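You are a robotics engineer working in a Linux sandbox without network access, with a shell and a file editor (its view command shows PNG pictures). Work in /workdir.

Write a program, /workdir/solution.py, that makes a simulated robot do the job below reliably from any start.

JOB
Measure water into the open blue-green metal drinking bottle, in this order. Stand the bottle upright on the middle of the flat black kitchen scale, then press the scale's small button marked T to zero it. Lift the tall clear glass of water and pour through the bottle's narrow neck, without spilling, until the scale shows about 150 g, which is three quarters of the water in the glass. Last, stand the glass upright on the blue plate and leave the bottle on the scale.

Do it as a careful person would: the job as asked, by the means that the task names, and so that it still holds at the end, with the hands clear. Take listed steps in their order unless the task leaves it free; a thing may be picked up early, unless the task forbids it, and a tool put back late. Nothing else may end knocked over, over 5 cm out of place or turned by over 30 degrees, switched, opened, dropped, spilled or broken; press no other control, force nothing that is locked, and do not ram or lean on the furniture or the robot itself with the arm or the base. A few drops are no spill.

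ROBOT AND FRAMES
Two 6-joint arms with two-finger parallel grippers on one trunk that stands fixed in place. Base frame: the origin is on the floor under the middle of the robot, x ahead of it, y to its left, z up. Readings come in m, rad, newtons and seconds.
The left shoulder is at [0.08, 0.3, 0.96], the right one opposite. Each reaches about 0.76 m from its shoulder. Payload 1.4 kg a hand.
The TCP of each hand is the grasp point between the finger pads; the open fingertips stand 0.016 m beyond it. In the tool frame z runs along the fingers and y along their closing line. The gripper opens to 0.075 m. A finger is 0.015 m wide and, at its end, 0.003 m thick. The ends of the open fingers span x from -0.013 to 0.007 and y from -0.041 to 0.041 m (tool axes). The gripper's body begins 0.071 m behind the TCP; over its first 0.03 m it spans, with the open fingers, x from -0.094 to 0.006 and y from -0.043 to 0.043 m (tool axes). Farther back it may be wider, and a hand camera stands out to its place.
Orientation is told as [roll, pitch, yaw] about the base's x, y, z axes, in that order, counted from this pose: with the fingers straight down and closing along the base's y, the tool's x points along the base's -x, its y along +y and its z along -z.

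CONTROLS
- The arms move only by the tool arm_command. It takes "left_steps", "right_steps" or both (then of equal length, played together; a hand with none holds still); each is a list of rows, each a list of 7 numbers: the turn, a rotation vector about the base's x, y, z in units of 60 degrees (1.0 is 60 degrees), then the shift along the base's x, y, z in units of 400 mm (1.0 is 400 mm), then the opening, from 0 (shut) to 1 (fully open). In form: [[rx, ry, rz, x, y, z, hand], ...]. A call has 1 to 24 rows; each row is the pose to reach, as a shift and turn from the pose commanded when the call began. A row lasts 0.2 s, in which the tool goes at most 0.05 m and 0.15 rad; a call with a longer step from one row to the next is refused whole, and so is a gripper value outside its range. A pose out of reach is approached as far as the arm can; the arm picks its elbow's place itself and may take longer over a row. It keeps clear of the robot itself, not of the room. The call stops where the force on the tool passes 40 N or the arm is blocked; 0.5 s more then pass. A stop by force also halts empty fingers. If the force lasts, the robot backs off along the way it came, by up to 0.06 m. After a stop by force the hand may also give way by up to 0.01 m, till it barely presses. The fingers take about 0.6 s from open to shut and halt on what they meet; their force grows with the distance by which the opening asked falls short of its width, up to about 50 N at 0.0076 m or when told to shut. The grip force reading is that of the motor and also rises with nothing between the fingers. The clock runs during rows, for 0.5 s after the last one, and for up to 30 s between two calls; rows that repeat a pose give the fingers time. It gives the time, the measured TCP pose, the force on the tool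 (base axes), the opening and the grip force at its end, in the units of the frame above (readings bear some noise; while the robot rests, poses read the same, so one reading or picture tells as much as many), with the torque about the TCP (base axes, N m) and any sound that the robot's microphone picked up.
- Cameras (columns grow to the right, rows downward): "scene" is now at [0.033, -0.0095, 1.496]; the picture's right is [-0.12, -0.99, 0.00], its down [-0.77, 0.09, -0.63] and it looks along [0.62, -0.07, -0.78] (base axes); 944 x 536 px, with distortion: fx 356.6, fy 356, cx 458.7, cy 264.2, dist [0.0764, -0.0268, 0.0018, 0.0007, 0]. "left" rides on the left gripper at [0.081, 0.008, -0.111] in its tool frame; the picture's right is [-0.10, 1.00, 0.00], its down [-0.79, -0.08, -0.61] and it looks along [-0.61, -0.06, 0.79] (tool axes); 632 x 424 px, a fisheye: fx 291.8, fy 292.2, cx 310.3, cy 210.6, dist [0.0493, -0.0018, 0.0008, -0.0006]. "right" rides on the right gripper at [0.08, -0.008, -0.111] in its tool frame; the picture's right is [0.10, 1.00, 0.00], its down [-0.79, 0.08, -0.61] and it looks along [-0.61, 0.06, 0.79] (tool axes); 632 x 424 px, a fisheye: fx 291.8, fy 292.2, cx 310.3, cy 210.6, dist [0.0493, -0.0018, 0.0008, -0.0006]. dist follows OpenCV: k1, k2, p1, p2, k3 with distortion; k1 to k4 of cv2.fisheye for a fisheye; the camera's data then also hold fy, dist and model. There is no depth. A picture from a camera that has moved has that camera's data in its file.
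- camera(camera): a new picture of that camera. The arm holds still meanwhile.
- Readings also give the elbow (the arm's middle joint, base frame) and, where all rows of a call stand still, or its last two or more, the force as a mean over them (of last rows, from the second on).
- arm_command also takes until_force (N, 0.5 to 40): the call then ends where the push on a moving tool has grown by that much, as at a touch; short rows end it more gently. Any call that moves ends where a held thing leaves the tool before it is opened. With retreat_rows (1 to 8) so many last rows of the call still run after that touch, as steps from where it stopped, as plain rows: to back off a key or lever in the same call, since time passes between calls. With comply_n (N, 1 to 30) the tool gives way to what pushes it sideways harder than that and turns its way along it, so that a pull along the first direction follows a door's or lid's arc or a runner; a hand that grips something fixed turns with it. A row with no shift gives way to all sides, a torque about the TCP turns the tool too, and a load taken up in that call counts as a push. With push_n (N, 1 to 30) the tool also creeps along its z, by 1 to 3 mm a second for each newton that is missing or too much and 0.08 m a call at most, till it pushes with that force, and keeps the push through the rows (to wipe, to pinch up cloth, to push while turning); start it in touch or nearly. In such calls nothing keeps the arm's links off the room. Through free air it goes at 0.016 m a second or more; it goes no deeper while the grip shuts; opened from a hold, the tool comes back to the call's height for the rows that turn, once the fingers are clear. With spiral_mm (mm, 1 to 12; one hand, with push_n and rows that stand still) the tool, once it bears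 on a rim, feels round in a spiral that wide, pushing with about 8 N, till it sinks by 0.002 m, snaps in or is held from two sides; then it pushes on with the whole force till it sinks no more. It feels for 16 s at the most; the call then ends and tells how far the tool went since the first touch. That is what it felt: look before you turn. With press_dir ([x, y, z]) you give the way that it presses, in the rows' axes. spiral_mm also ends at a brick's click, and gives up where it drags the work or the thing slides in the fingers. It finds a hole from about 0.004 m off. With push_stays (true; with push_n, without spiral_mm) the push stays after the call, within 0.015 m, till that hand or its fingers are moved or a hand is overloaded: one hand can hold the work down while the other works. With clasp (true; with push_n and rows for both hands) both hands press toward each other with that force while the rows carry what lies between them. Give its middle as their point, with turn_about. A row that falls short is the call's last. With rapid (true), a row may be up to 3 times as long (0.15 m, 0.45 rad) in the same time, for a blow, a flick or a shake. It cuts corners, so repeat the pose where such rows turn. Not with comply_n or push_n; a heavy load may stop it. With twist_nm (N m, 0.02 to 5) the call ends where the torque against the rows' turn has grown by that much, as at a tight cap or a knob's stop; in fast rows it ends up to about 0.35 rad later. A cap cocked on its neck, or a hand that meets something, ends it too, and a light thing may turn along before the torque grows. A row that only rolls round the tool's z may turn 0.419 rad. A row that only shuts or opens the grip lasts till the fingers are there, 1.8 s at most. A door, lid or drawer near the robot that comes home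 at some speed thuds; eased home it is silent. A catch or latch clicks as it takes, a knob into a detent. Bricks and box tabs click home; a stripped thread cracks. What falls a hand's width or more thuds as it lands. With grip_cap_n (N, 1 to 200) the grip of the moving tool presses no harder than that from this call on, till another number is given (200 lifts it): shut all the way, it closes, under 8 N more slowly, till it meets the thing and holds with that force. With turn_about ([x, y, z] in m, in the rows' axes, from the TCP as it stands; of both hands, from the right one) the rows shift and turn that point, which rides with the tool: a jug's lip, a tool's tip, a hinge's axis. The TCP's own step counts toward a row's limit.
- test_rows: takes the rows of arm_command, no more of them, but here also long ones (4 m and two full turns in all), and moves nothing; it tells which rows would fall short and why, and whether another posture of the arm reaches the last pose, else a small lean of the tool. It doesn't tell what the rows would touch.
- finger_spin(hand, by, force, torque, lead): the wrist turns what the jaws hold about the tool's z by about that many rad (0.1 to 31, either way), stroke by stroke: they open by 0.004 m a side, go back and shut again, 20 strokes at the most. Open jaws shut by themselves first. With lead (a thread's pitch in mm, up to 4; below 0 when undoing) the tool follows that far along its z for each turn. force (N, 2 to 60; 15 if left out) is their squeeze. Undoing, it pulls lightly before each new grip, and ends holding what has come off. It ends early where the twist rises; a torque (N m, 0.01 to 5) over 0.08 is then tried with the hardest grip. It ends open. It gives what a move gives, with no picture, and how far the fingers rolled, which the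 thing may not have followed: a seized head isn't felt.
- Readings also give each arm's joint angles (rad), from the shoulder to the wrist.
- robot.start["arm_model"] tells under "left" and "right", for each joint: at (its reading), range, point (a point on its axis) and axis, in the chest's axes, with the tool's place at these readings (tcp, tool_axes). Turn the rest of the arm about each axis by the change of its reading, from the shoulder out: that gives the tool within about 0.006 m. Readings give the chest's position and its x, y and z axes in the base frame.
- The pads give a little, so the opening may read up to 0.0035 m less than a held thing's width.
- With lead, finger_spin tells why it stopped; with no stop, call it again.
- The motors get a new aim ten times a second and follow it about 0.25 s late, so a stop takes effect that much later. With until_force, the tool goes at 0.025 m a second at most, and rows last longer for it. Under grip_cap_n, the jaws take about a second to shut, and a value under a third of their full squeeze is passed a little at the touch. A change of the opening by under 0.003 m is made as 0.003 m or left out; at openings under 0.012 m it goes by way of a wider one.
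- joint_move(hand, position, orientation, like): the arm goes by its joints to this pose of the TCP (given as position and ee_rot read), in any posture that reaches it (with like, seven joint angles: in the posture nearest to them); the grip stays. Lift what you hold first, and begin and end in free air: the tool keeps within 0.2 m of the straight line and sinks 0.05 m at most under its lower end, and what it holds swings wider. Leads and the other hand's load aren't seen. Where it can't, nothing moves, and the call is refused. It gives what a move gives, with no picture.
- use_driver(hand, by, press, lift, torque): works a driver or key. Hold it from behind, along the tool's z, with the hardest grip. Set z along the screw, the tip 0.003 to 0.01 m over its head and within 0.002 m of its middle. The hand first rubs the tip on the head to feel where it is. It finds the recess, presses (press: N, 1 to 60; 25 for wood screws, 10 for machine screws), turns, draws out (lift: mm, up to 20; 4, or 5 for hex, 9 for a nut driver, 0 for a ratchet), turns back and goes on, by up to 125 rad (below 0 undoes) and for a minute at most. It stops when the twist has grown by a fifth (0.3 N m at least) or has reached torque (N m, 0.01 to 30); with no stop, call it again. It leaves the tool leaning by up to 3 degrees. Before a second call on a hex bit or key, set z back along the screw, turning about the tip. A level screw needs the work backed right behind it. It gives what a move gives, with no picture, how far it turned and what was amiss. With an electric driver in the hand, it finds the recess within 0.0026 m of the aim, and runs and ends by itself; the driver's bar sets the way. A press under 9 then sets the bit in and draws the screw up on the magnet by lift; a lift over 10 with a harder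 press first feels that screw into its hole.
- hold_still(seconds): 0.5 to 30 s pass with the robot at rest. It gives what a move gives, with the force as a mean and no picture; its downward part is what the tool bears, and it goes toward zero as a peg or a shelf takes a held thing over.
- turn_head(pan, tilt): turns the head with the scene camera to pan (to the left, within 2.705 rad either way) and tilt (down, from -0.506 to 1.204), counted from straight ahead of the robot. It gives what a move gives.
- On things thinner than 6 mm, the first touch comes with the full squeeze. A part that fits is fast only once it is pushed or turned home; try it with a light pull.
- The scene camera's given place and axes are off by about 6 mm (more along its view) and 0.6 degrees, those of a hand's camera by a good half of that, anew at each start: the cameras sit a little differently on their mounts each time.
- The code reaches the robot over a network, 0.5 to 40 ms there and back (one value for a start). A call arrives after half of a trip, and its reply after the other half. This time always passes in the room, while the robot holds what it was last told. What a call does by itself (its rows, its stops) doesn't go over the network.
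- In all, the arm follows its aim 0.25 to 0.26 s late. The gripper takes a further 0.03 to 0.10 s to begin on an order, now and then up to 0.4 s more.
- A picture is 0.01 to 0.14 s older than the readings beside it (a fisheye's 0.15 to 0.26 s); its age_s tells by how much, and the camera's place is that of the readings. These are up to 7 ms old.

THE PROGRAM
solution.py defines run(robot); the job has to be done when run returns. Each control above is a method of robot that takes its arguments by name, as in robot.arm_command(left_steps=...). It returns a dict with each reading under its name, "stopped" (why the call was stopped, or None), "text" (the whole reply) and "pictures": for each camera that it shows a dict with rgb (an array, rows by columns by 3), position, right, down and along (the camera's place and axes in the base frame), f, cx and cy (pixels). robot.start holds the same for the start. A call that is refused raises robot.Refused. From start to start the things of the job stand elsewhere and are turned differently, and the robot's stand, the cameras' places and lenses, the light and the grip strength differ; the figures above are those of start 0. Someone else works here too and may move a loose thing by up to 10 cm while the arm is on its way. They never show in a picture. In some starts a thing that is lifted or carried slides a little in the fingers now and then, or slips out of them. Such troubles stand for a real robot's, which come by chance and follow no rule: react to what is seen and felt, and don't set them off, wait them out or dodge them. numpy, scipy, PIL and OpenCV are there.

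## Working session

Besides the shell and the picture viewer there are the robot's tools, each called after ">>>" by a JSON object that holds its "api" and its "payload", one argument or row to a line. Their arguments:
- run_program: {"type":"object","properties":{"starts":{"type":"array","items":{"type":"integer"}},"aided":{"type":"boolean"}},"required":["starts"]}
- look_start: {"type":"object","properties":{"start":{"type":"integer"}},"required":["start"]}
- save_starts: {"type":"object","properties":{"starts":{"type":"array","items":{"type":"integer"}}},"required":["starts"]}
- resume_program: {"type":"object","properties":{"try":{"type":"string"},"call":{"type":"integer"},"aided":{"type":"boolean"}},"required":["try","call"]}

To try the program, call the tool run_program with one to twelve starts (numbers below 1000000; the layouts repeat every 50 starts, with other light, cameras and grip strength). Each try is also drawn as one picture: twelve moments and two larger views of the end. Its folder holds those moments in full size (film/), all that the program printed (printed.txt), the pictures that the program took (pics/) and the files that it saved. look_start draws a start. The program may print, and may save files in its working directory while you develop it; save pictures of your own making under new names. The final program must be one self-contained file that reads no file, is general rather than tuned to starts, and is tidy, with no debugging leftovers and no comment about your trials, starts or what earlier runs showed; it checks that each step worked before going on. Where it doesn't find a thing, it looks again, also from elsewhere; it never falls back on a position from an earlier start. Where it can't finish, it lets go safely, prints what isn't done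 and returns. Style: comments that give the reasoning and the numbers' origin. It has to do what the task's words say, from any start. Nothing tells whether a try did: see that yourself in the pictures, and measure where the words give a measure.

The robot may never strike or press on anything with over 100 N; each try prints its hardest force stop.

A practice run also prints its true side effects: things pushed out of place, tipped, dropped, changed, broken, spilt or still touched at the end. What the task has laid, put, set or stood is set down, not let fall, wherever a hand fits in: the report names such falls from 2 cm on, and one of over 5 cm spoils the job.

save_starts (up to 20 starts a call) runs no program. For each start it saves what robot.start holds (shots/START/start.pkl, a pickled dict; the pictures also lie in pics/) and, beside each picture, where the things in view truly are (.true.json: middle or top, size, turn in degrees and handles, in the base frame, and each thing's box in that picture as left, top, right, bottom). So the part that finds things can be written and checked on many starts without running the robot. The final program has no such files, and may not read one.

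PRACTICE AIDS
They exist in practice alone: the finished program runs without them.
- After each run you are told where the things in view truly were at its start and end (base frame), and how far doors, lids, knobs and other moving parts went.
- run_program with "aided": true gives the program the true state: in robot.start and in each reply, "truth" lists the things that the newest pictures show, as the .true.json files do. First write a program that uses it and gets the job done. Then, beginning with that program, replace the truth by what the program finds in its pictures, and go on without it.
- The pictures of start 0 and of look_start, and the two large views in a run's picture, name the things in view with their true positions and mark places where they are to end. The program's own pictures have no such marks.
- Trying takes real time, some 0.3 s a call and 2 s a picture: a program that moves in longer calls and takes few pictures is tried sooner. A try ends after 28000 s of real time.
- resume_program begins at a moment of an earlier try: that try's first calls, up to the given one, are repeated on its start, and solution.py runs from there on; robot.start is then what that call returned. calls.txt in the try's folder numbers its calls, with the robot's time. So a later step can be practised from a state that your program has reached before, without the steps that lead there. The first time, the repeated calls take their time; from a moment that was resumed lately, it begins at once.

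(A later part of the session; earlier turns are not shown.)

>>> {"api": "run_program", "payload": {
  "starts": [30,37,7,24,27,29,31,34,35,36,38,39],
  "aided": true
}}

```text
start 30: the program ran to its end; ended at 246 s after 281 calls; force stops 0; side effects: none; picture: runs/027_start30/film.png
truly, at the start (base frame, m): drinking bottle middle [0.553, 0.277, 1.007], turned -116.0 degrees; kitchen scale pan top [0.698, 0.05, 0.928], turned -90.0 degrees; kitchen scale tare button middle [0.594, -0.005, 0.929], slid to -0.0 (shut 0.0, open 0.002); tall glass middle [0.63, -0.193, 0.985], turned 33.0 degrees; side plate middle [0.805, -0.14, 0.92], turned -90.0 degrees; dishwasher power button middle [0.477, 0.288, 0.771], slid to -0.0 (shut 0.0, open 0.002); dishwasher program dial middle [0.468, 0.228, 0.777], turned to 0.0 degrees (shut 0.0, open 240.0); dishwasher start button middle [0.477, -0.052, 0.771], slid to -0.0 (shut 0.0, open 0.002); steel scourer middle [0.68, -0.3, 0.926]; mug middle [0.6, -0.618, 0.957], turned -90.0 degrees; top drawer middle [0.686, -0.51, 0.778], slid to 0.0 (shut 0.0, open 0.475); dish brush middle [0.77, -0.42, 0.93], turned -90.0 degrees; teaspoon middle [0.8, -0.27, 0.917], turned -5.0 degrees; second drawer middle [0.686, -0.51, 0.634], slid to 0.0 (shut 0.0, open 0.475)
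truly, at the end (base frame, m): drinking bottle middle [0.683, 0.043, 1.025], turned -136.0 degrees; kitchen scale pan top [0.698, 0.05, 0.928], turned -90.0 degrees; kitchen scale tare button middle [0.594, -0.005, 0.929], slid to -0.0 (shut 0.0, open 0.002); tall glass middle [0.776, -0.15, 0.991], turned 34.0 degrees; side plate middle [0.805, -0.14, 0.92], turned -90.0 degrees; dishwasher power button middle [0.477, 0.288, 0.771], slid to -0.0 (shut 0.0, open 0.002); dishwasher program dial middle [0.468, 0.228, 0.777], turned to 0.0 degrees (shut 0.0, open 240.0); mug middle [0.6, -0.618, 0.957], turned -90.0 degrees
truly, parts that move: kitchen scale tare button slides from 0 (shut) to 2 (open) mm: -0 at the start, -0 to 0.2 on the way, -0 at the end; dishwasher power button slides from 0 (shut) to 2 (open) mm: -0 at the start, -0 to -0 on the way, -0 at the end; dishwasher program dial turns from 0 (shut) to 240 (open) degrees: 0 at the start, 0 to 0 on the way, 0 at the end; dishwasher start button slides from 0 (shut) to 2 (open) mm: -0 at the start, -0 to -0 on the way, -0 at the end; top drawer slides from 0 (shut) to 475 (open) mm: 0 at the start, 0 to 0 on the way, 0 at the end; second drawer slides from 0 (shut) to 475 (open) mm: 0 at the start, 0 to 0 on the way, 0 at the end; wall cupboard light button slides from 0 (shut) to 2 (open) mm: -0 at the start, -0 to -0 on the way, -0 at the end
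Done: the scale shows 148 g.
calls 282 wall 1704 began 16:38:44 ended 17:07:49

start 37: the program ran to its end; ended at 251 s after 275 calls; force stops 0; side effects: none; picture: runs/027_start37/film.png
truly, at the start (base frame, m): drinking bottle middle [0.583, 0.196, 1.007], turned -124.0 degrees; kitchen scale pan top [0.698, 0.05, 0.928], turned -90.0 degrees; kitchen scale tare button middle [0.594, -0.005, 0.929], slid to -0.0 (shut 0.0, open 0.002); tall glass middle [0.53, -0.142, 0.985], turned -111.0 degrees; side plate middle [0.805, -0.14, 0.92], turned -90.0 degrees; dishwasher power button middle [0.477, 0.288, 0.771], slid to -0.0 (shut 0.0, open 0.002); dishwasher program dial middle [0.468, 0.228, 0.777], turned to 0.0 degrees (shut 0.0, open 240.0); steel scourer middle [0.68, -0.3, 0.926]; dishwasher start button middle [0.477, -0.052, 0.771], slid to -0.0 (shut 0.0, open 0.002); mug middle [0.6, -0.618, 0.957], turned -90.0 degrees; top drawer middle [0.686, -0.51, 0.778], slid to 0.0 (shut 0.0, open 0.475); kitchen scale middle [0.68, 0.05, 0.919], turned -90.0 degrees; dish brush middle [0.77, -0.42, 0.93], turned -90.0 degrees; teaspoon middle [0.8, -0.27, 0.917], turned -5.0 degrees; second drawer middle [0.686, -0.51, 0.634], slid to 0.0 (shut 0.0, open 0.475); side plate middle [0.835, 0.31, 0.92], turned -90.0 degrees
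truly, at the end (base frame, m): drinking bottle middle [0.681, 0.038, 1.025], turned -135.0 degrees; kitchen scale pan top [0.698, 0.05, 0.928], turned -90.0 degrees; kitchen scale tare button middle [0.594, -0.005, 0.929], slid to -0.0 (shut 0.0, open 0.002); tall glass middle [0.778, -0.146, 0.991], turned -116.0 degrees; side plate middle [0.805, -0.14, 0.92], turned -90.0 degrees; dishwasher power button middle [0.477, 0.288, 0.771], slid to -0.0 (shut 0.0, open 0.002); dishwasher program dial middle [0.468, 0.228, 0.777], turned to 0.0 degrees (shut 0.0, open 240.0); mug middle [0.6, -0.618, 0.957], turned -90.0 degrees
truly, parts that move: kitchen scale tare button slides from 0 (shut) to 2 (open) mm: -0 at the start, -0 to 1.1 on the way, -0 at the end; dishwasher power button slides from 0 (shut) to 2 (open) mm: -0 at the start, -0 to -0 on the way, -0 at the end; dishwasher program dial turns from 0 (shut) to 240 (open) degrees: 0 at the start, 0 to 0 on the way, 0 at the end; dishwasher start button slides from 0 (shut) to 2 (open) mm: -0 at the start, -0 to -0 on the way, -0 at the end; top drawer slides from 0 (shut) to 475 (open) mm: 0 at the start, 0 to 0 on the way, 0 at the end; second drawer slides from 0 (shut) to 475 (open) mm: 0 at the start, 0 to 0 on the way, 0 at the end; wall cupboard light button slides from 0 (shut) to 2 (open) mm: -0 at the start, -0 to -0 on the way, -0 at the end
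Done: the scale shows 147 g.
calls 276 wall 1638 began 16:38:53 ended 17:06:50

start 7: the program ran to its end; ended at 229 s after 247 calls; force stops 0; side effects: none; picture: runs/027_start7/film.png
truly, at the start (base frame, m): drinking bottle middle [0.58, 0.225, 1.007], turned -100.0 degrees; kitchen scale pan top [0.698, 0.05, 0.928], turned -90.0 degrees; kitchen scale tare button middle [0.594, -0.005, 0.929], slid to -0.0 (shut 0.0, open 0.002); tall glass middle [0.638, -0.145, 0.985], turned 36.0 degrees; side plate middle [0.805, -0.14, 0.92], turned -90.0 degrees; dishwasher power button middle [0.477, 0.288, 0.771], slid to -0.0 (shut 0.0, open 0.002); dishwasher program dial middle [0.468, 0.228, 0.777], turned to 0.0 degrees (shut 0.0, open 240.0); dishwasher start button middle [0.477, -0.052, 0.771], slid to -0.0 (shut 0.0, open 0.002); steel scourer middle [0.68, -0.3, 0.926]; top drawer middle [0.686, -0.51, 0.778], slid to 0.0 (shut 0.0, open 0.475); mug middle [0.6, -0.618, 0.957], turned -90.0 degrees; kitchen scale middle [0.68, 0.05, 0.919], turned -90.0 degrees; dish brush middle [0.77, -0.42, 0.93], turned -90.0 degrees; teaspoon middle [0.8, -0.27, 0.917], turned -5.0 degrees; second drawer middle [0.686, -0.51, 0.634], slid to 0.0 (shut 0.0, open 0.475); side plate middle [0.835, 0.31, 0.92], turned -90.0 degrees
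truly, at the end (base frame, m): drinking bottle middle [0.683, 0.039, 1.025], turned -115.0 degrees; kitchen scale pan top [0.698, 0.05, 0.928], turned -90.0 degrees; kitchen scale tare button middle [0.594, -0.005, 0.929], slid to -0.0 (shut 0.0, open 0.002); tall glass middle [0.778, -0.147, 0.991], turned 38.0 degrees; side plate middle [0.805, -0.14, 0.92], turned -90.0 degrees; dishwasher power button middle [0.477, 0.288, 0.771], slid to -0.0 (shut 0.0, open 0.002); dishwasher program dial middle [0.468, 0.228, 0.777], turned to 0.0 degrees (shut 0.0, open 240.0); mug middle [0.6, -0.618, 0.957], turned -90.0 degrees
truly, parts that move: kitchen scale tare button slides from 0 (shut) to 2 (open) mm: -0 at the start, -0 to 1.2 on the way, -0 at the end; dishwasher power button slides from 0 (shut) to 2 (open) mm: -0 at the start, -0 to -0 on the way, -0 at the end; dishwasher program dial turns from 0 (shut) to 240 (open) degrees: 0 at the start, 0 to 0 on the way, 0 at the end; dishwasher start button slides from 0 (shut) to 2 (open) mm: -0 at the start, -0 to -0 on the way, -0 at the end; top drawer slides from 0 (shut) to 475 (open) mm: 0 at the start, 0 to 0 on the way, 0 at the end; second drawer slides from 0 (shut) to 475 (open) mm: 0 at the start, 0 to 0 on the way, 0 at the end; wall cupboard light button slides from 0 (shut) to 2 (open) mm: -0 at the start, -0 to -0 on the way, -0 at the end
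Done: the scale shows 147 g.
calls 248 wall 1555 began 16:37:07 ended 17:03:39

start 24: the program ran to its end; ended at 240 s after 268 calls; force stops 0; side effects: none; picture: runs/027_start24/film.png
truly, at the start (base frame, m): drinking bottle middle [0.541, 0.255, 1.007], turned 25.0 degrees; kitchen scale pan top [0.598, -0.05, 0.928], turned -90.0 degrees; kitchen scale tare button middle [0.494, -0.105, 0.929], slid to -0.0 (shut 0.0, open 0.002); tall glass middle [0.455, -0.192, 0.985], turned -73.0 degrees; side plate middle [0.705, -0.24, 0.92], turned -90.0 degrees; dishwasher power button middle [0.377, 0.188, 0.771], slid to -0.0 (shut 0.0, open 0.002); dishwasher program dial middle [0.368, 0.128, 0.777], turned to 0.0 degrees (shut 0.0, open 240.0); dishwasher start button middle [0.377, -0.152, 0.771], slid to -0.0 (shut 0.0, open 0.002); steel scourer middle [0.58, -0.4, 0.926]; top drawer middle [0.586, -0.61, 0.778], slid to 0.0 (shut 0.0, open 0.475); mug middle [0.5, -0.718, 0.957], turned -90.0 degrees; kitchen scale middle [0.58, -0.05, 0.919], turned -90.0 degrees; dish brush middle [0.67, -0.52, 0.93], turned -90.0 degrees; teaspoon middle [0.7, -0.37, 0.917], turned -5.0 degrees; side plate middle [0.735, 0.21, 0.92], turned -90.0 degrees
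truly, at the end (base frame, m): drinking bottle middle [0.598, -0.046, 1.025], turned -3.0 degrees; kitchen scale pan top [0.598, -0.05, 0.928], turned -90.0 degrees; kitchen scale tare button middle [0.494, -0.105, 0.929], slid to -0.0 (shut 0.0, open 0.002); tall glass middle [0.709, -0.242, 0.991], turned -83.0 degrees; side plate middle [0.705, -0.24, 0.92], turned -90.0 degrees; steel scourer middle [0.58, -0.4, 0.926]; dishwasher power button middle [0.377, 0.188, 0.771], slid to -0.0 (shut 0.0, open 0.002); mug middle [0.5, -0.718, 0.957], turned -90.0 degrees; dishwasher start button middle [0.377, -0.152, 0.771], slid to -0.0 (shut 0.0, open 0.002); dishwasher program dial middle [0.368, 0.128, 0.777], turned to 0.0 degrees (shut 0.0, open 240.0)
truly, parts that move: kitchen scale tare button slides from 0 (shut) to 2 (open) mm: -0 at the start, -0 to 1.8 on the way, -0 at the end; dishwasher power button slides from 0 (shut) to 2 (open) mm: -0 at the start, -0 to -0 on the way, -0 at the end; dishwasher program dial turns from 0 (shut) to 240 (open) degrees: 0 at the start, 0 to 0 on the way, 0 at the end; dishwasher start button slides from 0 (shut) to 2 (open) mm: -0 at the start, -0 to -0 on the way, -0 at the end; top drawer slides from 0 (shut) to 475 (open) mm: 0 at the start, 0 to 0 on the way, 0 at the end; wall cupboard light button slides from 0 (shut) to 2 (open) mm: -0 at the start, -0 to -0 on the way, -0 at the end
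Done: the scale shows 151 g.
calls 269 wall 1567 began 16:38:56 ended 17:05:42

start 27: the program ran to its end; ended at 242 s after 272 calls; force stops 0; side effects: none; picture: runs/027_start27/film.png
truly, at the start (base frame, m): drinking bottle middle [0.538, 0.226, 1.007], turned -2.0 degrees; kitchen scale pan top [0.598, -0.05, 0.928], turned -90.0 degrees; kitchen scale tare button middle [0.494, -0.105, 0.929], slid to -0.0 (shut 0.0, open 0.002); tall glass middle [0.392, -0.243, 0.985], turned 141.0 degrees; side plate middle [0.705, -0.24, 0.92], turned -90.0 degrees; dishwasher power button middle [0.377, 0.188, 0.771], slid to -0.0 (shut 0.0, open 0.002); dishwasher program dial middle [0.368, 0.128, 0.777], turned to 0.0 degrees (shut 0.0, open 240.0); dishwasher start button middle [0.377, -0.152, 0.771], slid to -0.0 (shut 0.0, open 0.002); steel scourer middle [0.58, -0.4, 0.926]; top drawer middle [0.586, -0.61, 0.778], slid to 0.0 (shut 0.0, open 0.475); mug middle [0.5, -0.718, 0.957], turned -90.0 degrees; kitchen scale middle [0.58, -0.05, 0.919], turned -90.0 degrees; dish brush middle [0.67, -0.52, 0.93], turned -90.0 degrees; teaspoon middle [0.7, -0.37, 0.917], turned -5.0 degrees; side plate middle [0.735, 0.21, 0.92], turned -90.0 degrees
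truly, at the end (base frame, m): drinking bottle middle [0.598, -0.053, 1.025], turned -27.0 degrees; kitchen scale pan top [0.598, -0.05, 0.928], turned -90.0 degrees; kitchen scale tare button middle [0.494, -0.105, 0.929], slid to -0.0 (shut 0.0, open 0.002); tall glass middle [0.708, -0.242, 0.991], turned 134.0 degrees; side plate middle [0.705, -0.24, 0.92], turned -90.0 degrees; steel scourer middle [0.58, -0.4, 0.926]; dishwasher power button middle [0.377, 0.188, 0.771], slid to -0.0 (shut 0.0, open 0.002); dishwasher program dial middle [0.368, 0.128, 0.777], turned to 0.0 degrees (shut 0.0, open 240.0); dishwasher start button middle [0.377, -0.152, 0.771], slid to -0.0 (shut 0.0, open 0.002); mug middle [0.5, -0.718, 0.957], turned -90.0 degrees
truly, parts that move: kitchen scale tare button slides from 0 (shut) to 2 (open) mm: -0 at the start, -0 to 1.3 on the way, -0 at the end; dishwasher power button slides from 0 (shut) to 2 (open) mm: -0 at the start, -0 to -0 on the way, -0 at the end; dishwasher program dial turns from 0 (shut) to 240 (open) degrees: 0 at the start, 0 to 0 on the way, 0 at the end; dishwasher start button slides from 0 (shut) to 2 (open) mm: -0 at the start, -0 to -0 on the way, -0 at the end; top drawer slides from 0 (shut) to 475 (open) mm: 0 at the start, 0 to 0 on the way, 0 at the end; wall cupboard light button slides from 0 (shut) to 2 (open) mm: -0 at the start, -0 to -0 on the way, -0 at the end
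Done: the scale shows 146 g.
calls 273 wall 1518 began 16:38:01 ended 17:03:56

start 29: the program ran to its end; ended at 229 s after 252 calls; force stops 0; side effects: none; picture: runs/027_start29/film.png
truly, at the start (base frame, m): drinking bottle middle [0.576, 0.224, 1.007], turned 86.0 degrees; kitchen scale pan top [0.598, -0.05, 0.928], turned -90.0 degrees; kitchen scale tare button middle [0.494, -0.105, 0.929], slid to -0.0 (shut 0.0, open 0.002); tall glass middle [0.389, -0.187, 0.985], turned -142.0 degrees; side plate middle [0.705, -0.24, 0.92], turned -90.0 degrees; dishwasher power button middle [0.377, 0.188, 0.771], slid to -0.0 (shut 0.0, open 0.002); dishwasher program dial middle [0.368, 0.128, 0.777], turned to 0.0 degrees (shut 0.0, open 240.0); dishwasher start button middle [0.377, -0.152, 0.771], slid to -0.0 (shut 0.0, open 0.002); steel scourer middle [0.58, -0.4, 0.926]; top drawer middle [0.586, -0.61, 0.778], slid to 0.0 (shut 0.0, open 0.475); mug middle [0.5, -0.718, 0.957], turned -90.0 degrees; kitchen scale middle [0.58, -0.05, 0.919], turned -90.0 degrees; dish brush middle [0.67, -0.52, 0.93], turned -90.0 degrees; teaspoon middle [0.7, -0.37, 0.917], turned -5.0 degrees; side plate middle [0.735, 0.21, 0.92], turned -90.0 degrees
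truly, at the end (base frame, m): drinking bottle middle [0.598, -0.044, 1.025], turned 62.0 degrees; kitchen scale pan top [0.598, -0.05, 0.928], turned -90.0 degrees; kitchen scale tare button middle [0.494, -0.105, 0.929], slid to -0.0 (shut 0.0, open 0.002); tall glass middle [0.703, -0.241, 0.991], turned -151.0 degrees; side plate middle [0.705, -0.24, 0.92], turned -90.0 degrees; steel scourer middle [0.58, -0.4, 0.926]; dishwasher power button middle [0.377, 0.188, 0.771], slid to -0.0 (shut 0.0, open 0.002); dishwasher program dial middle [0.368, 0.128, 0.777], turned to 0.0 degrees (shut 0.0, open 240.0); dishwasher start button middle [0.377, -0.152, 0.771], slid to -0.0 (shut 0.0, open 0.002); mug middle [0.5, -0.718, 0.957], turned -90.0 degrees
truly, parts that move: kitchen scale tare button slides from 0 (shut) to 2 (open) mm: -0 at the start, -0 to 0.1 on the way, -0 at the end; dishwasher power button slides from 0 (shut) to 2 (open) mm: -0 at the start, -0 to -0 on the way, -0 at the end; dishwasher program dial turns from 0 (shut) to 240 (open) degrees: 0 at the start, 0 to 0 on the way, 0 at the end; dishwasher start button slides from 0 (shut) to 2 (open) mm: -0 at the start, -0 to -0 on the way, -0 at the end; top drawer slides from 0 (shut) to 475 (open) mm: 0 at the start, 0 to 0 on the way, 0 at the end; wall cupboard light button slides from 0 (shut) to 2 (open) mm: -0 at the start, -0 to -0 on the way, -0 at the end
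Done: the scale shows 146 g.
calls 253 wall 1493 began 16:37:03 ended 17:02:33

start 31: the program ran to its end; ended at 250 s after 284 calls; force stops 0; side effects: none; picture: runs/027_start31/film.png
truly, at the start (base frame, m): drinking bottle middle [0.412, 0.226, 1.007], turned 167.0 degrees; kitchen scale pan top [0.548, 0.0, 0.928], turned -90.0 degrees; kitchen scale tare button middle [0.444, -0.055, 0.929], slid to -0.0 (shut 0.0, open 0.002); tall glass middle [0.499, -0.192, 0.985], turned -24.0 degrees; side plate middle [0.655, -0.19, 0.92], turned -90.0 degrees; dishwasher power button middle [0.327, 0.238, 0.771], slid to -0.0 (shut 0.0, open 0.002); mug middle [0.45, -0.668, 0.957], turned -90.0 degrees; dishwasher program dial middle [0.318, 0.178, 0.777], turned to 0.0 degrees (shut 0.0, open 240.0); steel scourer middle [0.53, -0.35, 0.926]; tumbler middle [0.41, -0.77, 0.956], turned -90.0 degrees; dish brush middle [0.62, -0.47, 0.93], turned -90.0 degrees; top drawer middle [0.536, -0.56, 0.778], slid to 0.0 (shut 0.0, open 0.475); side plate middle [0.685, 0.26, 0.92], turned -90.0 degrees; kitchen scale middle [0.53, 0.0, 0.919], turned -90.0 degrees
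truly, at the end (base frame, m): drinking bottle middle [0.546, -0.004, 1.025], turned 148.0 degrees; kitchen scale pan top [0.548, 0.0, 0.928], turned -90.0 degrees; kitchen scale tare button middle [0.444, -0.055, 0.929], slid to -0.0 (shut 0.0, open 0.002); tall glass middle [0.658, -0.191, 0.991], turned -26.0 degrees; side plate middle [0.655, -0.19, 0.92], turned -90.0 degrees; steel scourer middle [0.53, -0.35, 0.926]; dishwasher power button middle [0.327, 0.238, 0.771], slid to -0.0 (shut 0.0, open 0.002); mug middle [0.45, -0.668, 0.957], turned -90.0 degrees; dishwasher program dial middle [0.318, 0.178, 0.777], turned to 0.0 degrees (shut 0.0, open 240.0); dish brush middle [0.62, -0.47, 0.93], turned -90.0 degrees; dishwasher start button middle [0.327, -0.102, 0.771], slid to -0.0 (shut 0.0, open 0.002); tumbler middle [0.41, -0.77, 0.956], turned -90.0 degrees
truly, parts that move: kitchen scale tare button slides from 0 (shut) to 2 (open) mm: -0 at the start, -0 to 1.9 on the way, -0 at the end; dishwasher power button slides from 0 (shut) to 2 (open) mm: -0 at the start, -0 to -0 on the way, -0 at the end; dishwasher program dial turns from 0 (shut) to 240 (open) degrees: 0 at the start, 0 to 0 on the way, 0 at the end; top drawer slides from 0 (shut) to 475 (open) mm: 0 at the start, 0 to 0 on the way, 0 at the end; dishwasher start button slides from 0 (shut) to 2 (open) mm: -0 at the start, -0 to -0 on the way, -0 at the end; wall cupboard light button slides from 0 (shut) to 2 (open) mm: -0 at the start, -0 to -0 on the way, -0 at the end
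Done: the scale shows 150 g.
calls 285 wall 1614 began 16:37:54 ended 17:05:30

start 34: the program ran to its end; ended at 240 s after 263 calls; force stops 0; side effects: none; picture: runs/027_start34/film.png
truly, at the start (base frame, m): drinking bottle middle [0.532, 0.198, 1.007], turned -45.0 degrees; kitchen scale pan top [0.598, -0.05, 0.928], turned -90.0 degrees; kitchen scale tare button middle [0.494, -0.105, 0.929], slid to -0.0 (shut 0.0, open 0.002); tall glass middle [0.463, -0.287, 0.985], turned 137.0 degrees; side plate middle [0.705, -0.24, 0.92], turned -90.0 degrees; dishwasher power button middle [0.377, 0.188, 0.771], slid to -0.0 (shut 0.0, open 0.002); dishwasher start button middle [0.377, -0.152, 0.771], slid to -0.0 (shut 0.0, open 0.002); dishwasher program dial middle [0.368, 0.128, 0.777], turned to 0.0 degrees (shut 0.0, open 240.0); steel scourer middle [0.58, -0.4, 0.926]; kitchen scale middle [0.58, -0.05, 0.919], turned -90.0 degrees; side plate middle [0.735, 0.21, 0.92], turned -90.0 degrees; teaspoon middle [0.7, -0.37, 0.917], turned -5.0 degrees
truly, at the end (base frame, m): drinking bottle middle [0.598, -0.042, 1.025], turned -64.0 degrees; kitchen scale pan top [0.598, -0.05, 0.928], turned -90.0 degrees; kitchen scale tare button middle [0.494, -0.105, 0.929], slid to -0.0 (shut 0.0, open 0.002); tall glass middle [0.71, -0.24, 0.991], turned 139.0 degrees; side plate middle [0.705, -0.24, 0.92], turned -90.0 degrees; steel scourer middle [0.58, -0.4, 0.926]; dishwasher power button middle [0.377, 0.188, 0.771], slid to -0.0 (shut 0.0, open 0.002); dishwasher start button middle [0.377, -0.152, 0.771], slid to -0.0 (shut 0.0, open 0.002); dishwasher program dial middle [0.368, 0.128, 0.777], turned to 0.0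 degrees (shut 0.0, open 240.0); mug middle [0.5, -0.718, 0.957], turned -90.0 degrees
truly, parts that move: kitchen scale tare button slides from 0 (shut) to 2 (open) mm: -0 at the start, -0 to 0.9 on the way, -0 at the end; dishwasher power button slides from 0 (shut) to 2 (open) mm: -0 at the start, -0 to -0 on the way, -0 at the end; dishwasher start button slides from 0 (shut) to 2 (open) mm: -0 at the start, -0 to -0 on the way, -0 at the end; dishwasher program dial turns from 0 (shut) to 240 (open) degrees: 0 at the start, 0 to 0 on the way, 0 at the end; top drawer slides from 0 (shut) to 475 (open) mm: 0 at the start, 0 to 0 on the way, 0 at the end; wall cupboard light button slides from 0 (shut) to 2 (open) mm: -0 at the start, -0 to -0 on the way, -0 at the end
Done: the scale shows 148 g.
calls 264 wall 1525 began 16:38:55 ended 17:04:57

start 35: the program ran to its end; ended at 242 s after 274 calls; force stops 0; side effects: none; picture: runs/027_start35/film.png
truly, at the start (base frame, m): drinking bottle middle [0.553, 0.272, 1.007], turned 79.0 degrees; kitchen scale pan top [0.598, 0.0, 0.928], turned -90.0 degrees; kitchen scale tare button middle [0.494, -0.055, 0.929], slid to -0.0 (shut 0.0, open 0.002); tall glass middle [0.391, -0.189, 0.985], turned -26.0 degrees; side plate middle [0.705, -0.19, 0.92], turned -90.0 degrees; dishwasher power button middle [0.377, 0.238, 0.771], slid to -0.0 (shut 0.0, open 0.002); dishwasher program dial middle [0.368, 0.178, 0.777], turned to 0.0 degrees (shut 0.0, open 240.0); steel scourer middle [0.58, -0.35, 0.926]; dishwasher start button middle [0.377, -0.102, 0.771], slid to -0.0 (shut 0.0, open 0.002); mug middle [0.5, -0.668, 0.957], turned -90.0 degrees; top drawer middle [0.586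, -0.56, 0.778], slid to 0.0 (shut 0.0, open 0.475); kitchen scale middle [0.58, 0.0, 0.919], turned -90.0 degrees; dish brush middle [0.67, -0.47, 0.93], turned -90.0 degrees; second drawer middle [0.586, -0.56, 0.634], slid to 0.0 (shut 0.0, open 0.475); teaspoon middle [0.7, -0.32, 0.917], turned -5.0 degrees; tumbler middle [0.46, -0.77, 0.956], turned -90.0 degrees
truly, at the end (base frame, m): drinking bottle middle [0.598, 0.0, 1.025], turned 53.0 degrees; kitchen scale pan top [0.598, 0.0, 0.928], turned -90.0 degrees; kitchen scale tare button middle [0.494, -0.055, 0.929], slid to -0.0 (shut 0.0, open 0.002); tall glass middle [0.708, -0.188, 0.991], turned -36.0 degrees; side plate middle [0.705, -0.19, 0.92], turned -90.0 degrees; steel scourer middle [0.58, -0.35, 0.926]; dishwasher power button middle [0.377, 0.238, 0.771], slid to -0.0 (shut 0.0, open 0.002); mug middle [0.5, -0.668, 0.957], turned -90.0 degrees; dishwasher program dial middle [0.368, 0.178, 0.777], turned to 0.0 degrees (shut 0.0, open 240.0); dishwasher start button middle [0.377, -0.102, 0.771], slid to -0.0 (shut 0.0, open 0.002)
truly, parts that move: kitchen scale tare button slides from 0 (shut) to 2 (open) mm: -0 at the start, -0 to 1.9 on the way, -0 at the end; dishwasher power button slides from 0 (shut) to 2 (open) mm: -0 at the start, -0 to -0 on the way, -0 at the end; dishwasher program dial turns from 0 (shut) to 240 (open) degrees: 0 at the start, 0 to 0 on the way, 0 at the end; dishwasher start button slides from 0 (shut) to 2 (open) mm: -0 at the start, -0 to -0 on the way, -0 at the end; top drawer slides from 0 (shut) to 475 (open) mm: 0 at the start, 0 to 0 on the way, 0 at the end; second drawer slides from 0 (shut) to 475 (open) mm: 0 at the start, 0 to 0 on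 the way, 0 at the end; wall cupboard light button slides from 0 (shut) to 2 (open) mm: -0 at the start, -0 to -0 on the way, -0 at the end
Done: the scale shows 148 g.
calls 275 wall 1568 began 16:37:54 ended 17:04:39

start 36: the program ran to its end; ended at 284 s after 305 calls; force stops 0; side effects: none; picture: runs/027_start36/film.png
truly, at the start (base frame, m): drinking bottle middle [0.503, 0.261, 1.007], turned 117.0 degrees; kitchen scale pan top [0.548, 0.0, 0.928], turned -90.0 degrees; kitchen scale tare button middle [0.444, -0.055, 0.929], slid to -0.0 (shut 0.0, open 0.002); tall glass middle [0.492, -0.262, 0.985], turned 114.0 degrees; side plate middle [0.655, -0.19, 0.92], turned -90.0 degrees; dishwasher power button middle [0.327, 0.238, 0.771], slid to -0.0 (shut 0.0, open 0.002); dishwasher program dial middle [0.318, 0.178, 0.777], turned to 0.0 degrees (shut 0.0, open 240.0); mug middle [0.45, -0.668, 0.957], turned -90.0 degrees; steel scourer middle [0.53, -0.35, 0.926]; tumbler middle [0.41, -0.77, 0.956], turned -90.0 degrees; kitchen scale middle [0.53, 0.0, 0.919], turned -90.0 degrees; dish brush middle [0.62, -0.47, 0.93], turned -90.0 degrees; side plate middle [0.685, 0.26, 0.92], turned -90.0 degrees; top drawer middle [0.536, -0.56, 0.778], slid to 0.0 (shut 0.0, open 0.475)
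truly, at the end (base frame, m): drinking bottle middle [0.55, 0.003, 1.025], turned 91.0 degrees; kitchen scale pan top [0.548, 0.0, 0.928], turned -90.0 degrees; kitchen scale tare button middle [0.444, -0.055, 0.929], slid to -0.0 (shut 0.0, open 0.002); tall glass middle [0.656, -0.19, 0.991], turned 131.0 degrees; side plate middle [0.655, -0.19, 0.92], turned -90.0 degrees; steel scourer middle [0.53, -0.35, 0.926]; dishwasher power button middle [0.327, 0.238, 0.771], slid to -0.0 (shut 0.0, open 0.002); mug middle [0.45, -0.668, 0.957], turned -90.0 degrees; dishwasher program dial middle [0.318, 0.178, 0.777], turned to 0.0 degrees (shut 0.0, open 240.0); dish brush middle [0.62, -0.47, 0.93], turned -90.0 degrees; tumbler middle [0.41, -0.77, 0.956], turned -90.0 degrees; dishwasher start button middle [0.327, -0.102, 0.771], slid to -0.0 (shut 0.0, open 0.002)
truly, parts that move: kitchen scale tare button slides from 0 (shut) to 2 (open) mm: -0 at the start, -0 to 1.7 on the way, -0 at the end; dishwasher power button slides from 0 (shut) to 2 (open) mm: -0 at the start, -0 to -0 on the way, -0 at the end; dishwasher program dial turns from 0 (shut) to 240 (open) degrees: 0 at the start, 0 to 0 on the way, 0 at the end; top drawer slides from 0 (shut) to 475 (open) mm: 0 at the start, 0 to 0 on the way, 0 at the end; dishwasher start button slides from 0 (shut) to 2 (open) mm: -0 at the start, -0 to -0 on the way, -0 at the end; wall cupboard light button slides from 0 (shut) to 2 (open) mm: -0 at the start, -0 to -0 on the way, -0 at the end
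c106 STOPPED stopped (right hand): the held thing left the tool; the commanded pose is now the measured one
Trouble: the glass slipped out of the fingers.
Done: the scale shows 146 g.
calls 306 wall 1647 began 16:37:52 ended 17:06:01

start 38: the program ran to its end; ended at 240 s after 262 calls; force stops 0; side effects: none; picture: runs/027_start38/film.png
truly, at the start (base frame, m): drinking bottle middle [0.489, 0.123, 1.007], turned -160.0 degrees; kitchen scale pan top [0.598, -0.05, 0.928], turned -90.0 degrees; kitchen scale tare button middle [0.494, -0.105, 0.929], slid to -0.0 (shut 0.0, open 0.002); tall glass middle [0.44, -0.211, 0.985], turned -138.0 degrees; side plate middle [0.705, -0.24, 0.92], turned -90.0 degrees; dishwasher power button middle [0.377, 0.188, 0.771], slid to -0.0 (shut 0.0, open 0.002); dishwasher program dial middle [0.368, 0.128, 0.777], turned to 0.0 degrees (shut 0.0, open 240.0); dishwasher start button middle [0.377, -0.152, 0.771], slid to -0.0 (shut 0.0, open 0.002); steel scourer middle [0.58, -0.4, 0.926]; top drawer middle [0.586, -0.61, 0.778], slid to 0.0 (shut 0.0, open 0.475); mug middle [0.5, -0.718, 0.957], turned -90.0 degrees; kitchen scale middle [0.58, -0.05, 0.919], turned -90.0 degrees; dish brush middle [0.67, -0.52, 0.93], turned -90.0 degrees; teaspoon middle [0.7, -0.37, 0.917], turned -5.0 degrees; side plate middle [0.735, 0.21, 0.92], turned -90.0 degrees
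truly, at the end (base frame, m): drinking bottle middle [0.6, -0.048, 1.025], turned -170.0 degrees; kitchen scale pan top [0.598, -0.05, 0.928], turned -90.0 degrees; kitchen scale tare button middle [0.494, -0.105, 0.929], slid to -0.0 (shut 0.0, open 0.002); tall glass middle [0.708, -0.241, 0.991], turned -149.0 degrees; side plate middle [0.705, -0.24, 0.92], turned -90.0 degrees; steel scourer middle [0.58, -0.4, 0.926]; dishwasher power button middle [0.377, 0.188, 0.771], slid to -0.0 (shut 0.0, open 0.002); dishwasher start button middle [0.377, -0.152, 0.771], slid to -0.0 (shut 0.0, open 0.002); mug middle [0.5, -0.718, 0.957], turned -90.0 degrees; dishwasher program dial middle [0.368, 0.128, 0.777], turned to 0.0 degrees (shut 0.0, open 240.0)
truly, parts that move: kitchen scale tare button slides from 0 (shut) to 2 (open) mm: -0 at the start, -0 to 1.3 on the way, -0 at the end; dishwasher power button slides from 0 (shut) to 2 (open) mm: -0 at the start, -0 to -0 on the way, -0 at the end; dishwasher program dial turns from 0 (shut) to 240 (open) degrees: 0 at the start, 0 to 0 on the way, 0 at the end; dishwasher start button slides from 0 (shut) to 2 (open) mm: -0 at the start, -0 to -0 on the way, -0 at the end; top drawer slides from 0 (shut) to 475 (open) mm: 0 at the start, 0 to 0 on the way, 0 at the end; wall cupboard light button slides from 0 (shut) to 2 (open) mm: -0 at the start, -0 to -0 on the way, -0 at the end
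Done: the scale shows 146 g.
calls 263 wall 1581 began 16:37:04 ended 17:04:02

start 39: the program ran to its end; ended at 403 s after 437 calls; force stops 0; side effects: none; picture: runs/027_start39/film.png
truly, at the start (base frame, m): drinking bottle middle [0.435, 0.123, 1.007], turned 168.0 degrees; kitchen scale pan top [0.548, -0.05, 0.928], turned -90.0 degrees; kitchen scale tare button middle [0.444, -0.105, 0.929], slid to -0.0 (shut 0.0, open 0.002); tall glass middle [0.355, -0.161, 0.985], turned 20.0 degrees; side plate middle [0.655, -0.24, 0.92], turned -90.0 degrees; dishwasher power button middle [0.327, 0.188, 0.771], slid to -0.0 (shut 0.0, open 0.002); dishwasher program dial middle [0.318, 0.128, 0.777], turned to 0.0 degrees (shut 0.0, open 240.0); steel scourer middle [0.53, -0.4, 0.926]; mug middle [0.45, -0.718, 0.957], turned -90.0 degrees; dish brush middle [0.62, -0.52, 0.93], turned -90.0 degrees; side plate middle [0.685, 0.21, 0.92], turned -90.0 degrees; tumbler middle [0.41, -0.82, 0.956], turned -90.0 degrees; dishwasher start button middle [0.327, -0.152, 0.771], slid to -0.0 (shut 0.0, open 0.002); top drawer middle [0.536, -0.61, 0.778], slid to 0.0 (shut 0.0, open 0.475); kitchen scale middle [0.53, -0.05, 0.919], turned -90.0 degrees
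truly, at the end (base frame, m): drinking bottle middle [0.546, -0.048, 1.025], turned 158.0 degrees; kitchen scale pan top [0.548, -0.05, 0.928], turned -90.0 degrees; kitchen scale tare button middle [0.444, -0.105, 0.929], slid to -0.0 (shut 0.0, open 0.002); tall glass middle [0.654, -0.24, 0.991], turned 3.0 degrees; side plate middle [0.655, -0.24, 0.92], turned -90.0 degrees; steel scourer middle [0.53, -0.4, 0.926]; dishwasher power button middle [0.327, 0.188, 0.771], slid to -0.0 (shut 0.0, open 0.002); dishwasher start button middle [0.327, -0.152, 0.771], slid to -0.0 (shut 0.0, open 0.002); mug middle [0.45, -0.718, 0.957], turned -90.0 degrees; dishwasher program dial middle [0.318, 0.128, 0.777], turned to 0.0 degrees (shut 0.0, open 240.0); dish brush middle [0.62, -0.52, 0.93], turned -90.0 degrees; teaspoon middle [0.65, -0.37, 0.917], turned -5.0 degrees
truly, parts that move: kitchen scale tare button slides from 0 (shut) to 2 (open) mm: -0 at the start, -0 to 1.3 on the way, -0 at the end; dishwasher power button slides from 0 (shut) to 2 (open) mm: -0 at the start, -0 to -0 on the way, -0 at the end; dishwasher program dial turns from 0 (shut) to 240 (open) degrees: 0 at the start, 0 to 0 on the way, 0 at the end; dishwasher start button slides from 0 (shut) to 2 (open) mm: -0 at the start, -0 to -0 on the way, -0 at the end; top drawer slides from 0 (shut) to 475 (open) mm: 0 at the start, 0 to 0 on the way, 0 at the end; wall cupboard light button slides from 0 (shut) to 2 (open) mm: -0 at the start, -0 to -0 on the way, -0 at the end
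Trouble: the right hand does not see the glass where it should be.
Trouble: the right hand does not see the glass where it should be.
Done: the scale shows 150 g.
calls 438 wall 1845 began 16:37:06 ended 17:08:37
```

```bash
cd /workdir && grep -n "" runs/027_start39/notes.txt | sed -n 26,75p | cut -c1-200; echo; grep -n "" runs/027_start30/notes.txt | sed -n 30,200p | grep -v "weigh" | cut -c1-170
```

```text
26:watch 0.09
27:19 c78 sight [0.9,0.73] err[ 6.9 -0.9 -15.5][1.7 1.7 -1. ] bo[0.1 -4.1 0.5] sc[0.7 -3.2 0. ]
28:20 c79 weigh [0.0] sc[-0.2 -2.9 0. ]
29:pick glass yaw off 0 cost 0.72
30: short [ 10.4 104.2 -23.9] [ 0.1 -9.3 26.3]
31:21 c87 follow [0.93,0.14] gl[-2.6 -1.5 0. ]
32:22 c88 sight [0.58,0.29] err[8.1 3.5 6.1][-2.1 3.7 1.6] gl[-2.6 -1.5 0. ] bo[0. -4.7 0.5]
33: short [  2.1 100.5 -29.9] [  3.1 -12.3  24.8]
34:23 c110 follow [0.94,0.14] gl[-2.6 -1.5 0. ]
35:24 c111 LOST [0.36,0.34] err[8.1 3.5 6.1][-2.1 3.7 1.6] gl[-2.6 -1.5 0. ] bo[1.9 -3.8 0.5]
36:Trouble: the right hand does not see the glass where it should be.
37: short [-60.2  -0.3  12. ] [-0.   0.1 -0. ]
38:25 c140 survey [[0.77,0.18],[0.98,0.15],[0.99],[0.94,0.39]] bl[-0.9 -4.8 0. ] bo[-0.2 -4. 0.5] gl[-2.6 -1.5 0. ]
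39:watch 0.11
40:26 c143 sight [0.9,0.72] err[ 7.7 0.1 -14.8][1.6 1.6 -0.3] bo[-0.2 -4. 0.5] sc[0.2 -3.2 0. ]
41:27 c144 weigh [0.0] sc[-0.2 -2.9 0. ]
42:pick glass yaw off 0 cost 1.25
43: short [ 15.6 147.2 -33.9] [ -0.7 -13.4  37.7]
44:28 c152 follow [0.93,0.23] gl[-2.6 -1.5 0. ]
45:29 c153 sight [0.66,0.41] err[-4. -3.8 -6.8][0.5 3.2 1.5] gl[-2.6 -1.5 0. ] bo[0.4 -3.3 0.5]
46: short [ 27.8 155.2 -20.6] [ -2.1 -13.2  37.7]
47:30 c175 follow [0.93,0.16] gl[-2.6 -1.5 0. ]
48:31 c176 sight [0.58,0.41] err[-5.3 -3.7 -6.9][0.4 3.1 1.3] gl[-2.6 -1.5 0. ] bo[0.3 -3.9 0.5]
49: short [ 42.2 161.  -23.4] [ -2.  -13.   37.7]
50:32 c198 sight [0.61,0.42] err[-6.7 -3.8 -6. ][0.3 3.2 1.2] gl[-2.6 -1.5 0. ] bo[0.2 -4.1 0.5]
51: short [ 72.8 171.4 -31.4] [ -1.8 -12.6  37. ]
52:33 c220 LOST [0.51,0.41] err[-6.8 -4. -6.2][0.2 3.3 1.1] gl[-2.6 -1.5 0. ] bo[1. -4.4 0.5]
53:Trouble: the right hand does not see the glass where it should be.
54: short [-59.   11.5  12. ] [-0.   0.  -0.1]
55:34 c249 survey [[0.78,0.14],[0.98,0.17],[0.98,0.52],[0.94,0.39]] bl[-0.9 -4.8 0. ] bo[-0.5 -4. 0.5] gl[-2.6 -1.4 0. ]
56:watch 0.11
57:35 c252 sight [0.92,0.73] err[ 7.3 0.2 -14.8][1.6 1.6 -0.2] bo[-0.5 -4. 0.5] sc[0.1 -3.3 0. ]
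58:36 c253 weigh [0.0] sc[-0.2 -2.9 0. ]
59:pick glass yaw off 0 cost 0.58
60:37 c255 follow [0.93,0.13] gl[-2.6 -1.5 0. ]
61:38 c256 sight [0.8,0.17] err[8. -3.2 -8.9][-2.7 2.3 2.6] gl[-2.6 -1.4 0. ] bo[0.6 -5.4 0.5]
62:39 c259 follow [0.96,0.16] gl[-2.6 -1.5 0. ]
63:40 c260 sight [0.91,0.15] err[11.2 -2.5 -8.7][-3.4 1.5 3.8] gl[-2.6 -1.4 0. ] bo[0.3 -4.9 0.5]
64:41 c262 sight [0.91,0.2] err[12.3 -2.8 -7.5][-3.8 2.3 4.1] gl[-2.6 -1.4 0. ] bo[-0.4 -5.9 0.5]
65:42 c264 sight [0.84,0.15] err[9.7 -1.3 -8.2][-3.2 1.6 4.1] gl[-2.6 -1.4 0. ] bo[-0.6 -0.6 0.5]
66:43 c275 grip [] gl[6.3 0.4 6.2]t2.1/0 (0.55, 0.1, 4.0) h[-4.6 6.4]p-10
67:44 c277 grip [] gl[6.4 0.5 6.2]t0.3/2 (0.61, 0.61, 0.0) h[-4.6 6.6]p-9
68:45 c278 follow [0.98,0.28] bo[-0.3 -4. 0.5]
69:pour [ 0. 25.] 0.0
70:46 c284 grip [] gl[4.4 0. 4.2]t0.7/2 (0.49, 0.49, -0.5) h[-4.6 6.5]p-9
71:47 c290 grip [] gl[3.4 -0.9 3.7]t1.1/1 (0.43, 0.43, -0.5) h[-4.6 6.3]p-9
72:48 c293 grip [] gl[2.2 -1. 3.2]t0.5/2 (0.49, 0.49, -1.0) h[-4.6 6.1]p-9
73:49 c298 grip [] gl[4.2 -1.5 4.1]t0.2/2 (0.63, 0.63, -0.5) h[-4.6 6.3]p-9
74:50 c299 sight [0.95,0.0] err[ 9.3 -1.6 -10.4][-0.9 2.5 3.4] bo[-0.5 -4. 0.5] gl[5.9 -1.4 -0. ]t1.3/2
75:51 c304 grip [] gl[6. 1.9 -0.1]t13.3/14 (0.55, 0.55, 0.0) h[-4.6 6.6]p-9

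30:pick glass yaw off 0 cost 0.25
31:22 c86 follow [0.93,0.37] gl[13.9 4.5 0. ]
32:23 c87 sight [0.88,0.85] err[2.3 3.4 12.3][1.6 -3.4 2.2] gl[14. 4.6 0. ] bo[13. 3.8 0.5]
33:24 c90 follow [0.89,0.32] gl[13.9 4.5 0. ]
34:25 c91 sight [0.83,0.85] err[4.7 3.1 12.8][1.8 -3.3 2.3] gl[14. 4.6 0. ] bo[13.3 3.6 0.5]
35:26 c93 sight [0.74,0.84] err[5.5 2.8 12.6][1.8 -3.2 2.4] gl[14. 4.6 0. ] bo[13.9 4. 0.5]
36:27 c95 sight [0.79,0.82] err[8.4 4.5 13.8][1.7 -2.9 3. ] gl[14. 4.6 0. ] bo[14.6 5.4 0.5]
37:28 c106 grip [] gl[17.9 6.9 2.8]t0.8/1 (0.5, 0.5, 0.0) h[-0.2 10.9]p-10
38:29 c107 follow [0.97,0.48] bo[13.7 4.3 0.5]
39:pour [  5. -15.] 1.89
40:30 c113 grip [] gl[17.6 8.7 2.7]t0.3/2 (0.5, 0.5, -0.5) h[-0.2 11.1]p-10
41:31 c116 grip [] gl[17.1 9.7 3.8]t0.2/3 (0.44, 0.44, -1.0) h[-0.2 11. ]p-10
42:32 c122 grip [] gl[16.8 6.1 5. ]t0.1/3 (0.38, 0.38, 0.0) h[-0.2 10.9]p-10
43:33 c123 sight [0.99,0.0] err[5.9 5.4 10.9][1.3 -1.9 3.2] bo[12.9 4.4 0.5] gl[16.8 6.9 0.5]t1.1/3
44:34 c128 grip [] gl[16.2 8.1 1.5]t13.6/13 (0.43, 0.39, -3.5) h[-0.1 10.7]p-10
45:35 c132 grip [] gl[16. 8.5 1.1]t24.9/24 (0.48, 0.48, -1.5) h[-0. 10.2]p-10
46:36 c133 sight [0.95,0.65] err[5.2 2.9 9.5][1.3 -2.2 3. ] bo[12.9 4.4 0.5] gl[15. 5.2 -0.6]t24.7/24
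47:37 c138 grip [] gl[15.2 5.5 -0.6]t37.9/37 (0.49, 0.49, -1.0) h[-0.1 10.5]p-10
48:38 c141 grip [] gl[16. 6.3 0.4]t44.9/44 (0.4, 0.4, -0.5) h[-0.2 11.1]p-9
49:39 c142 sight [0.94,0.61] err[4. 2.3 9.6][1.2 -2.3 3. ] bo[12.9 4.4 0.5] gl[15.5 5.9 0.5]t45.1/44
50:40 c146 grip [] gl[16.8 6.6 0.1]t56.5/56 (0.59, 0.59, 0.5) h[-0.3 11.8]p-9
51:41 c149 grip [] gl[17.2 5.2 3.1]t56.9/56 (0.63, 0.63, 1.0) h[-0.4 12.1]p-9
52:42 c150 sight [0.97,0.45] err[1. 2.6 7. ][1.2 -2.3 3.7] bo[12.9 4.4 0.5] gl[15.5 6.4 0.3]t56.9/56
53:43 c152 grip [] gl[16.9 5.7 -0. ]t57.0/57 (0.65, 0.65, 1.0) h[-0.4 12.1]p-8
54:44 c154 grip [] gl[17.7 5.8 -0.3]t56.7/56 (0.64, 0.64, 1.0) h[-0.4 12.1]p-8
55:45 c156 grip [] gl[15.4 7. 1.1]t56.9/57 (0.67, 0.47, 1.5) h[-1.9 12.2]p-8
56:46 c159 grip [] gl[16. 7.2 -0. ]t56.8/57 (0.64, 0.64, 0.5) h[-1.9 12.4]p-8
57:47 c160 sight [0.92,0.45] err[0.6 3.4 7.9][1.2 -2.2 3.7] bo[12.9 4.4 0.5] gl[15.6 8. 0.8]t56.7/57
58: tilt 60.0/59.7 miss[ 1.2  1.7 -3.4] 48 c163 grip [] gl[14.2 7.3 1.2]t59.7/60 (0.62, 0.62, 0.5) h[-1.9 12.4]p-7
60: tilt 63.0/63.2 miss[ 1.1  1.  -5.5] 50 c166 grip [] gl[13.7 7.2 1.4]t63.2/63 (0.59, 0.59, 0.5) h[-1.9 12.4]p-8
62: tilt 65.0/64.9 miss[ 1.3 -0.4 -1.7] 52 c169 grip [] gl[13.4 9.6 0.3]t65.0/65 (0.63, 0.63, 0.5) h[-1.9 12.3]p-8
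64: tilt 67.0/66.9 miss[ 1.2  1.3 -2.6] 54 c172 grip [] gl[13.4 9. 0.1]t67.0/67 (0.66, 0.66, 0.0) h[-1.9 12.1]p-8
66: tilt 69.0/69.3 miss[-1.4 -0.9  5.9] 56 c175 grip [] gl[13.6 11.1 0.4]t69.4/69 (0.74, 0.74, -0.5) h[-1.9 11.9]p-8
68: tilt 71.0/70.8 miss[-0.2 -0.4  2.3] 58 c179 grip [] gl[12.4 11. 1.7]t70.9/70 (0.71, 0.71, -0.5) h[-1.8 11.8]p-9
70: tilt 73.0/73.2 miss[-0.   1.1 -1.1] 60 c182 grip [] gl[12.9 10.8 0.2]t73.2/73 (0.73, 0.73, -1.0) h[-1.8 11.8]p-9
72: tilt 75.0/74.9 miss[ 1.5  1.2 -7.6] 62 c185 grip [] gl[12.4 10.3 0.7]t74.9/75 (0.7, 0.7, -1.0) h[-1.9 11.9]p-9
74: tilt 77.0/77.1 miss[ 1.2  0.9 -4.8] 64 c189 grip [] gl[13.3 11.1 0.8]t77.1/77 (0.73, 0.73, -1.0) h[-1.9 11.9]p-9
80: tilt 79.0/79.1 miss[ 0.7  0.1 -0.7] 70 c196 grip [] gl[13. 11.4 -0.7]t79.1/79 (0.82, 0.82, -1.0) h[-1.8 11.6]p-9
85: tilt 81.0/80.8 miss[ 0.  -0.3  0.9] 75 c202 grip [] gl[12.5 10.7 -1.7]t80.9/80 (0.78, 0.78, -1.5) h[-1.8 11.4]p-9
90: tilt 82.0/82.2 miss[-0.1  0.1  0.3] 80 c208 grip [] gl[13.6 11.6 -0.8]t82.4/82 (0.76, 0.62, -2.0) h[-1.8 11.3]p-10
94:84 c219 grip [] gl[17.3 9.1 -5.5]t55.2/55 (0.6, 0.6, -1.5) h[-1.7 11.2]p-9
95:85 c221 grip [] gl[14.2 6.4 23.7]t54.1/54 (0.65, 0.65, -1.0) h[-1.8 11.6]p-9
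96:86 c224 grip [] gl[14.8 8.9 0.1]t54.6/54 (0.62, 0.62, -0.5) h[-1.9 11.8]p-8
97:87 c232 grip [] gl[12.4 6. -1.2]t29.4/29 (0.53, 0.53, -1.0) h[-1.7 11.1]p-8
98:88 c234 grip [] gl[11.3 9.3 -2.8]t29.7/29 (0.55, 0.48, -2.0) h[-1.7 10.6]p-9
99:89 c242 grip [] gl[12.2 5.1 -2. ]t3.5/4 (0.4, 0.4, -1.5) h[-1.6 10.5]p-9
100:90 c244 grip [] gl[12.1 4.4 -1.6]t0.5/1 (0.5, 0.5, -1.0) h[-1.6 10.3]p-9
102:92 c246 follow [0.71,0.19] bl[16. 5.2 0. ]
103:93 c252 grip [] gl[13.5 6.3 -1.7]t0.9/1 (0.5, 0.5, -1.0) h[-1.6 10.4]p-9
104:94 c255 grip [] gl[14.9 6.7 -0.9]t0.5/0 (0.58, 0.58, -1.5) h[-1.6 10.5]p-9
105:95 c256 follow [0.6,0.1] bl[15.6 5.1 0. ]
106:96 c258 grip [] gl[13.9 9.9 -4.5]t0.5/1 (0.48, 0.48, -1.5) h[-1.6 10.5]p-9
107: sank [19, 13, 10, 10, 6, 8, 3, 1, 0, 0] 
108:97 c281 survey [[0.93,0.17],[0.94,0.17],[0.97,0.2],[0.87,0.36]] bl[15.7 5.2 0. ] bo[14.5 4.4 0.5] gl[14.7 5.3 0. ]
109:Done: the scale shows 148 g.
110:calls 282 wall 1704 began 16:38:44 ended 17:07:49
```

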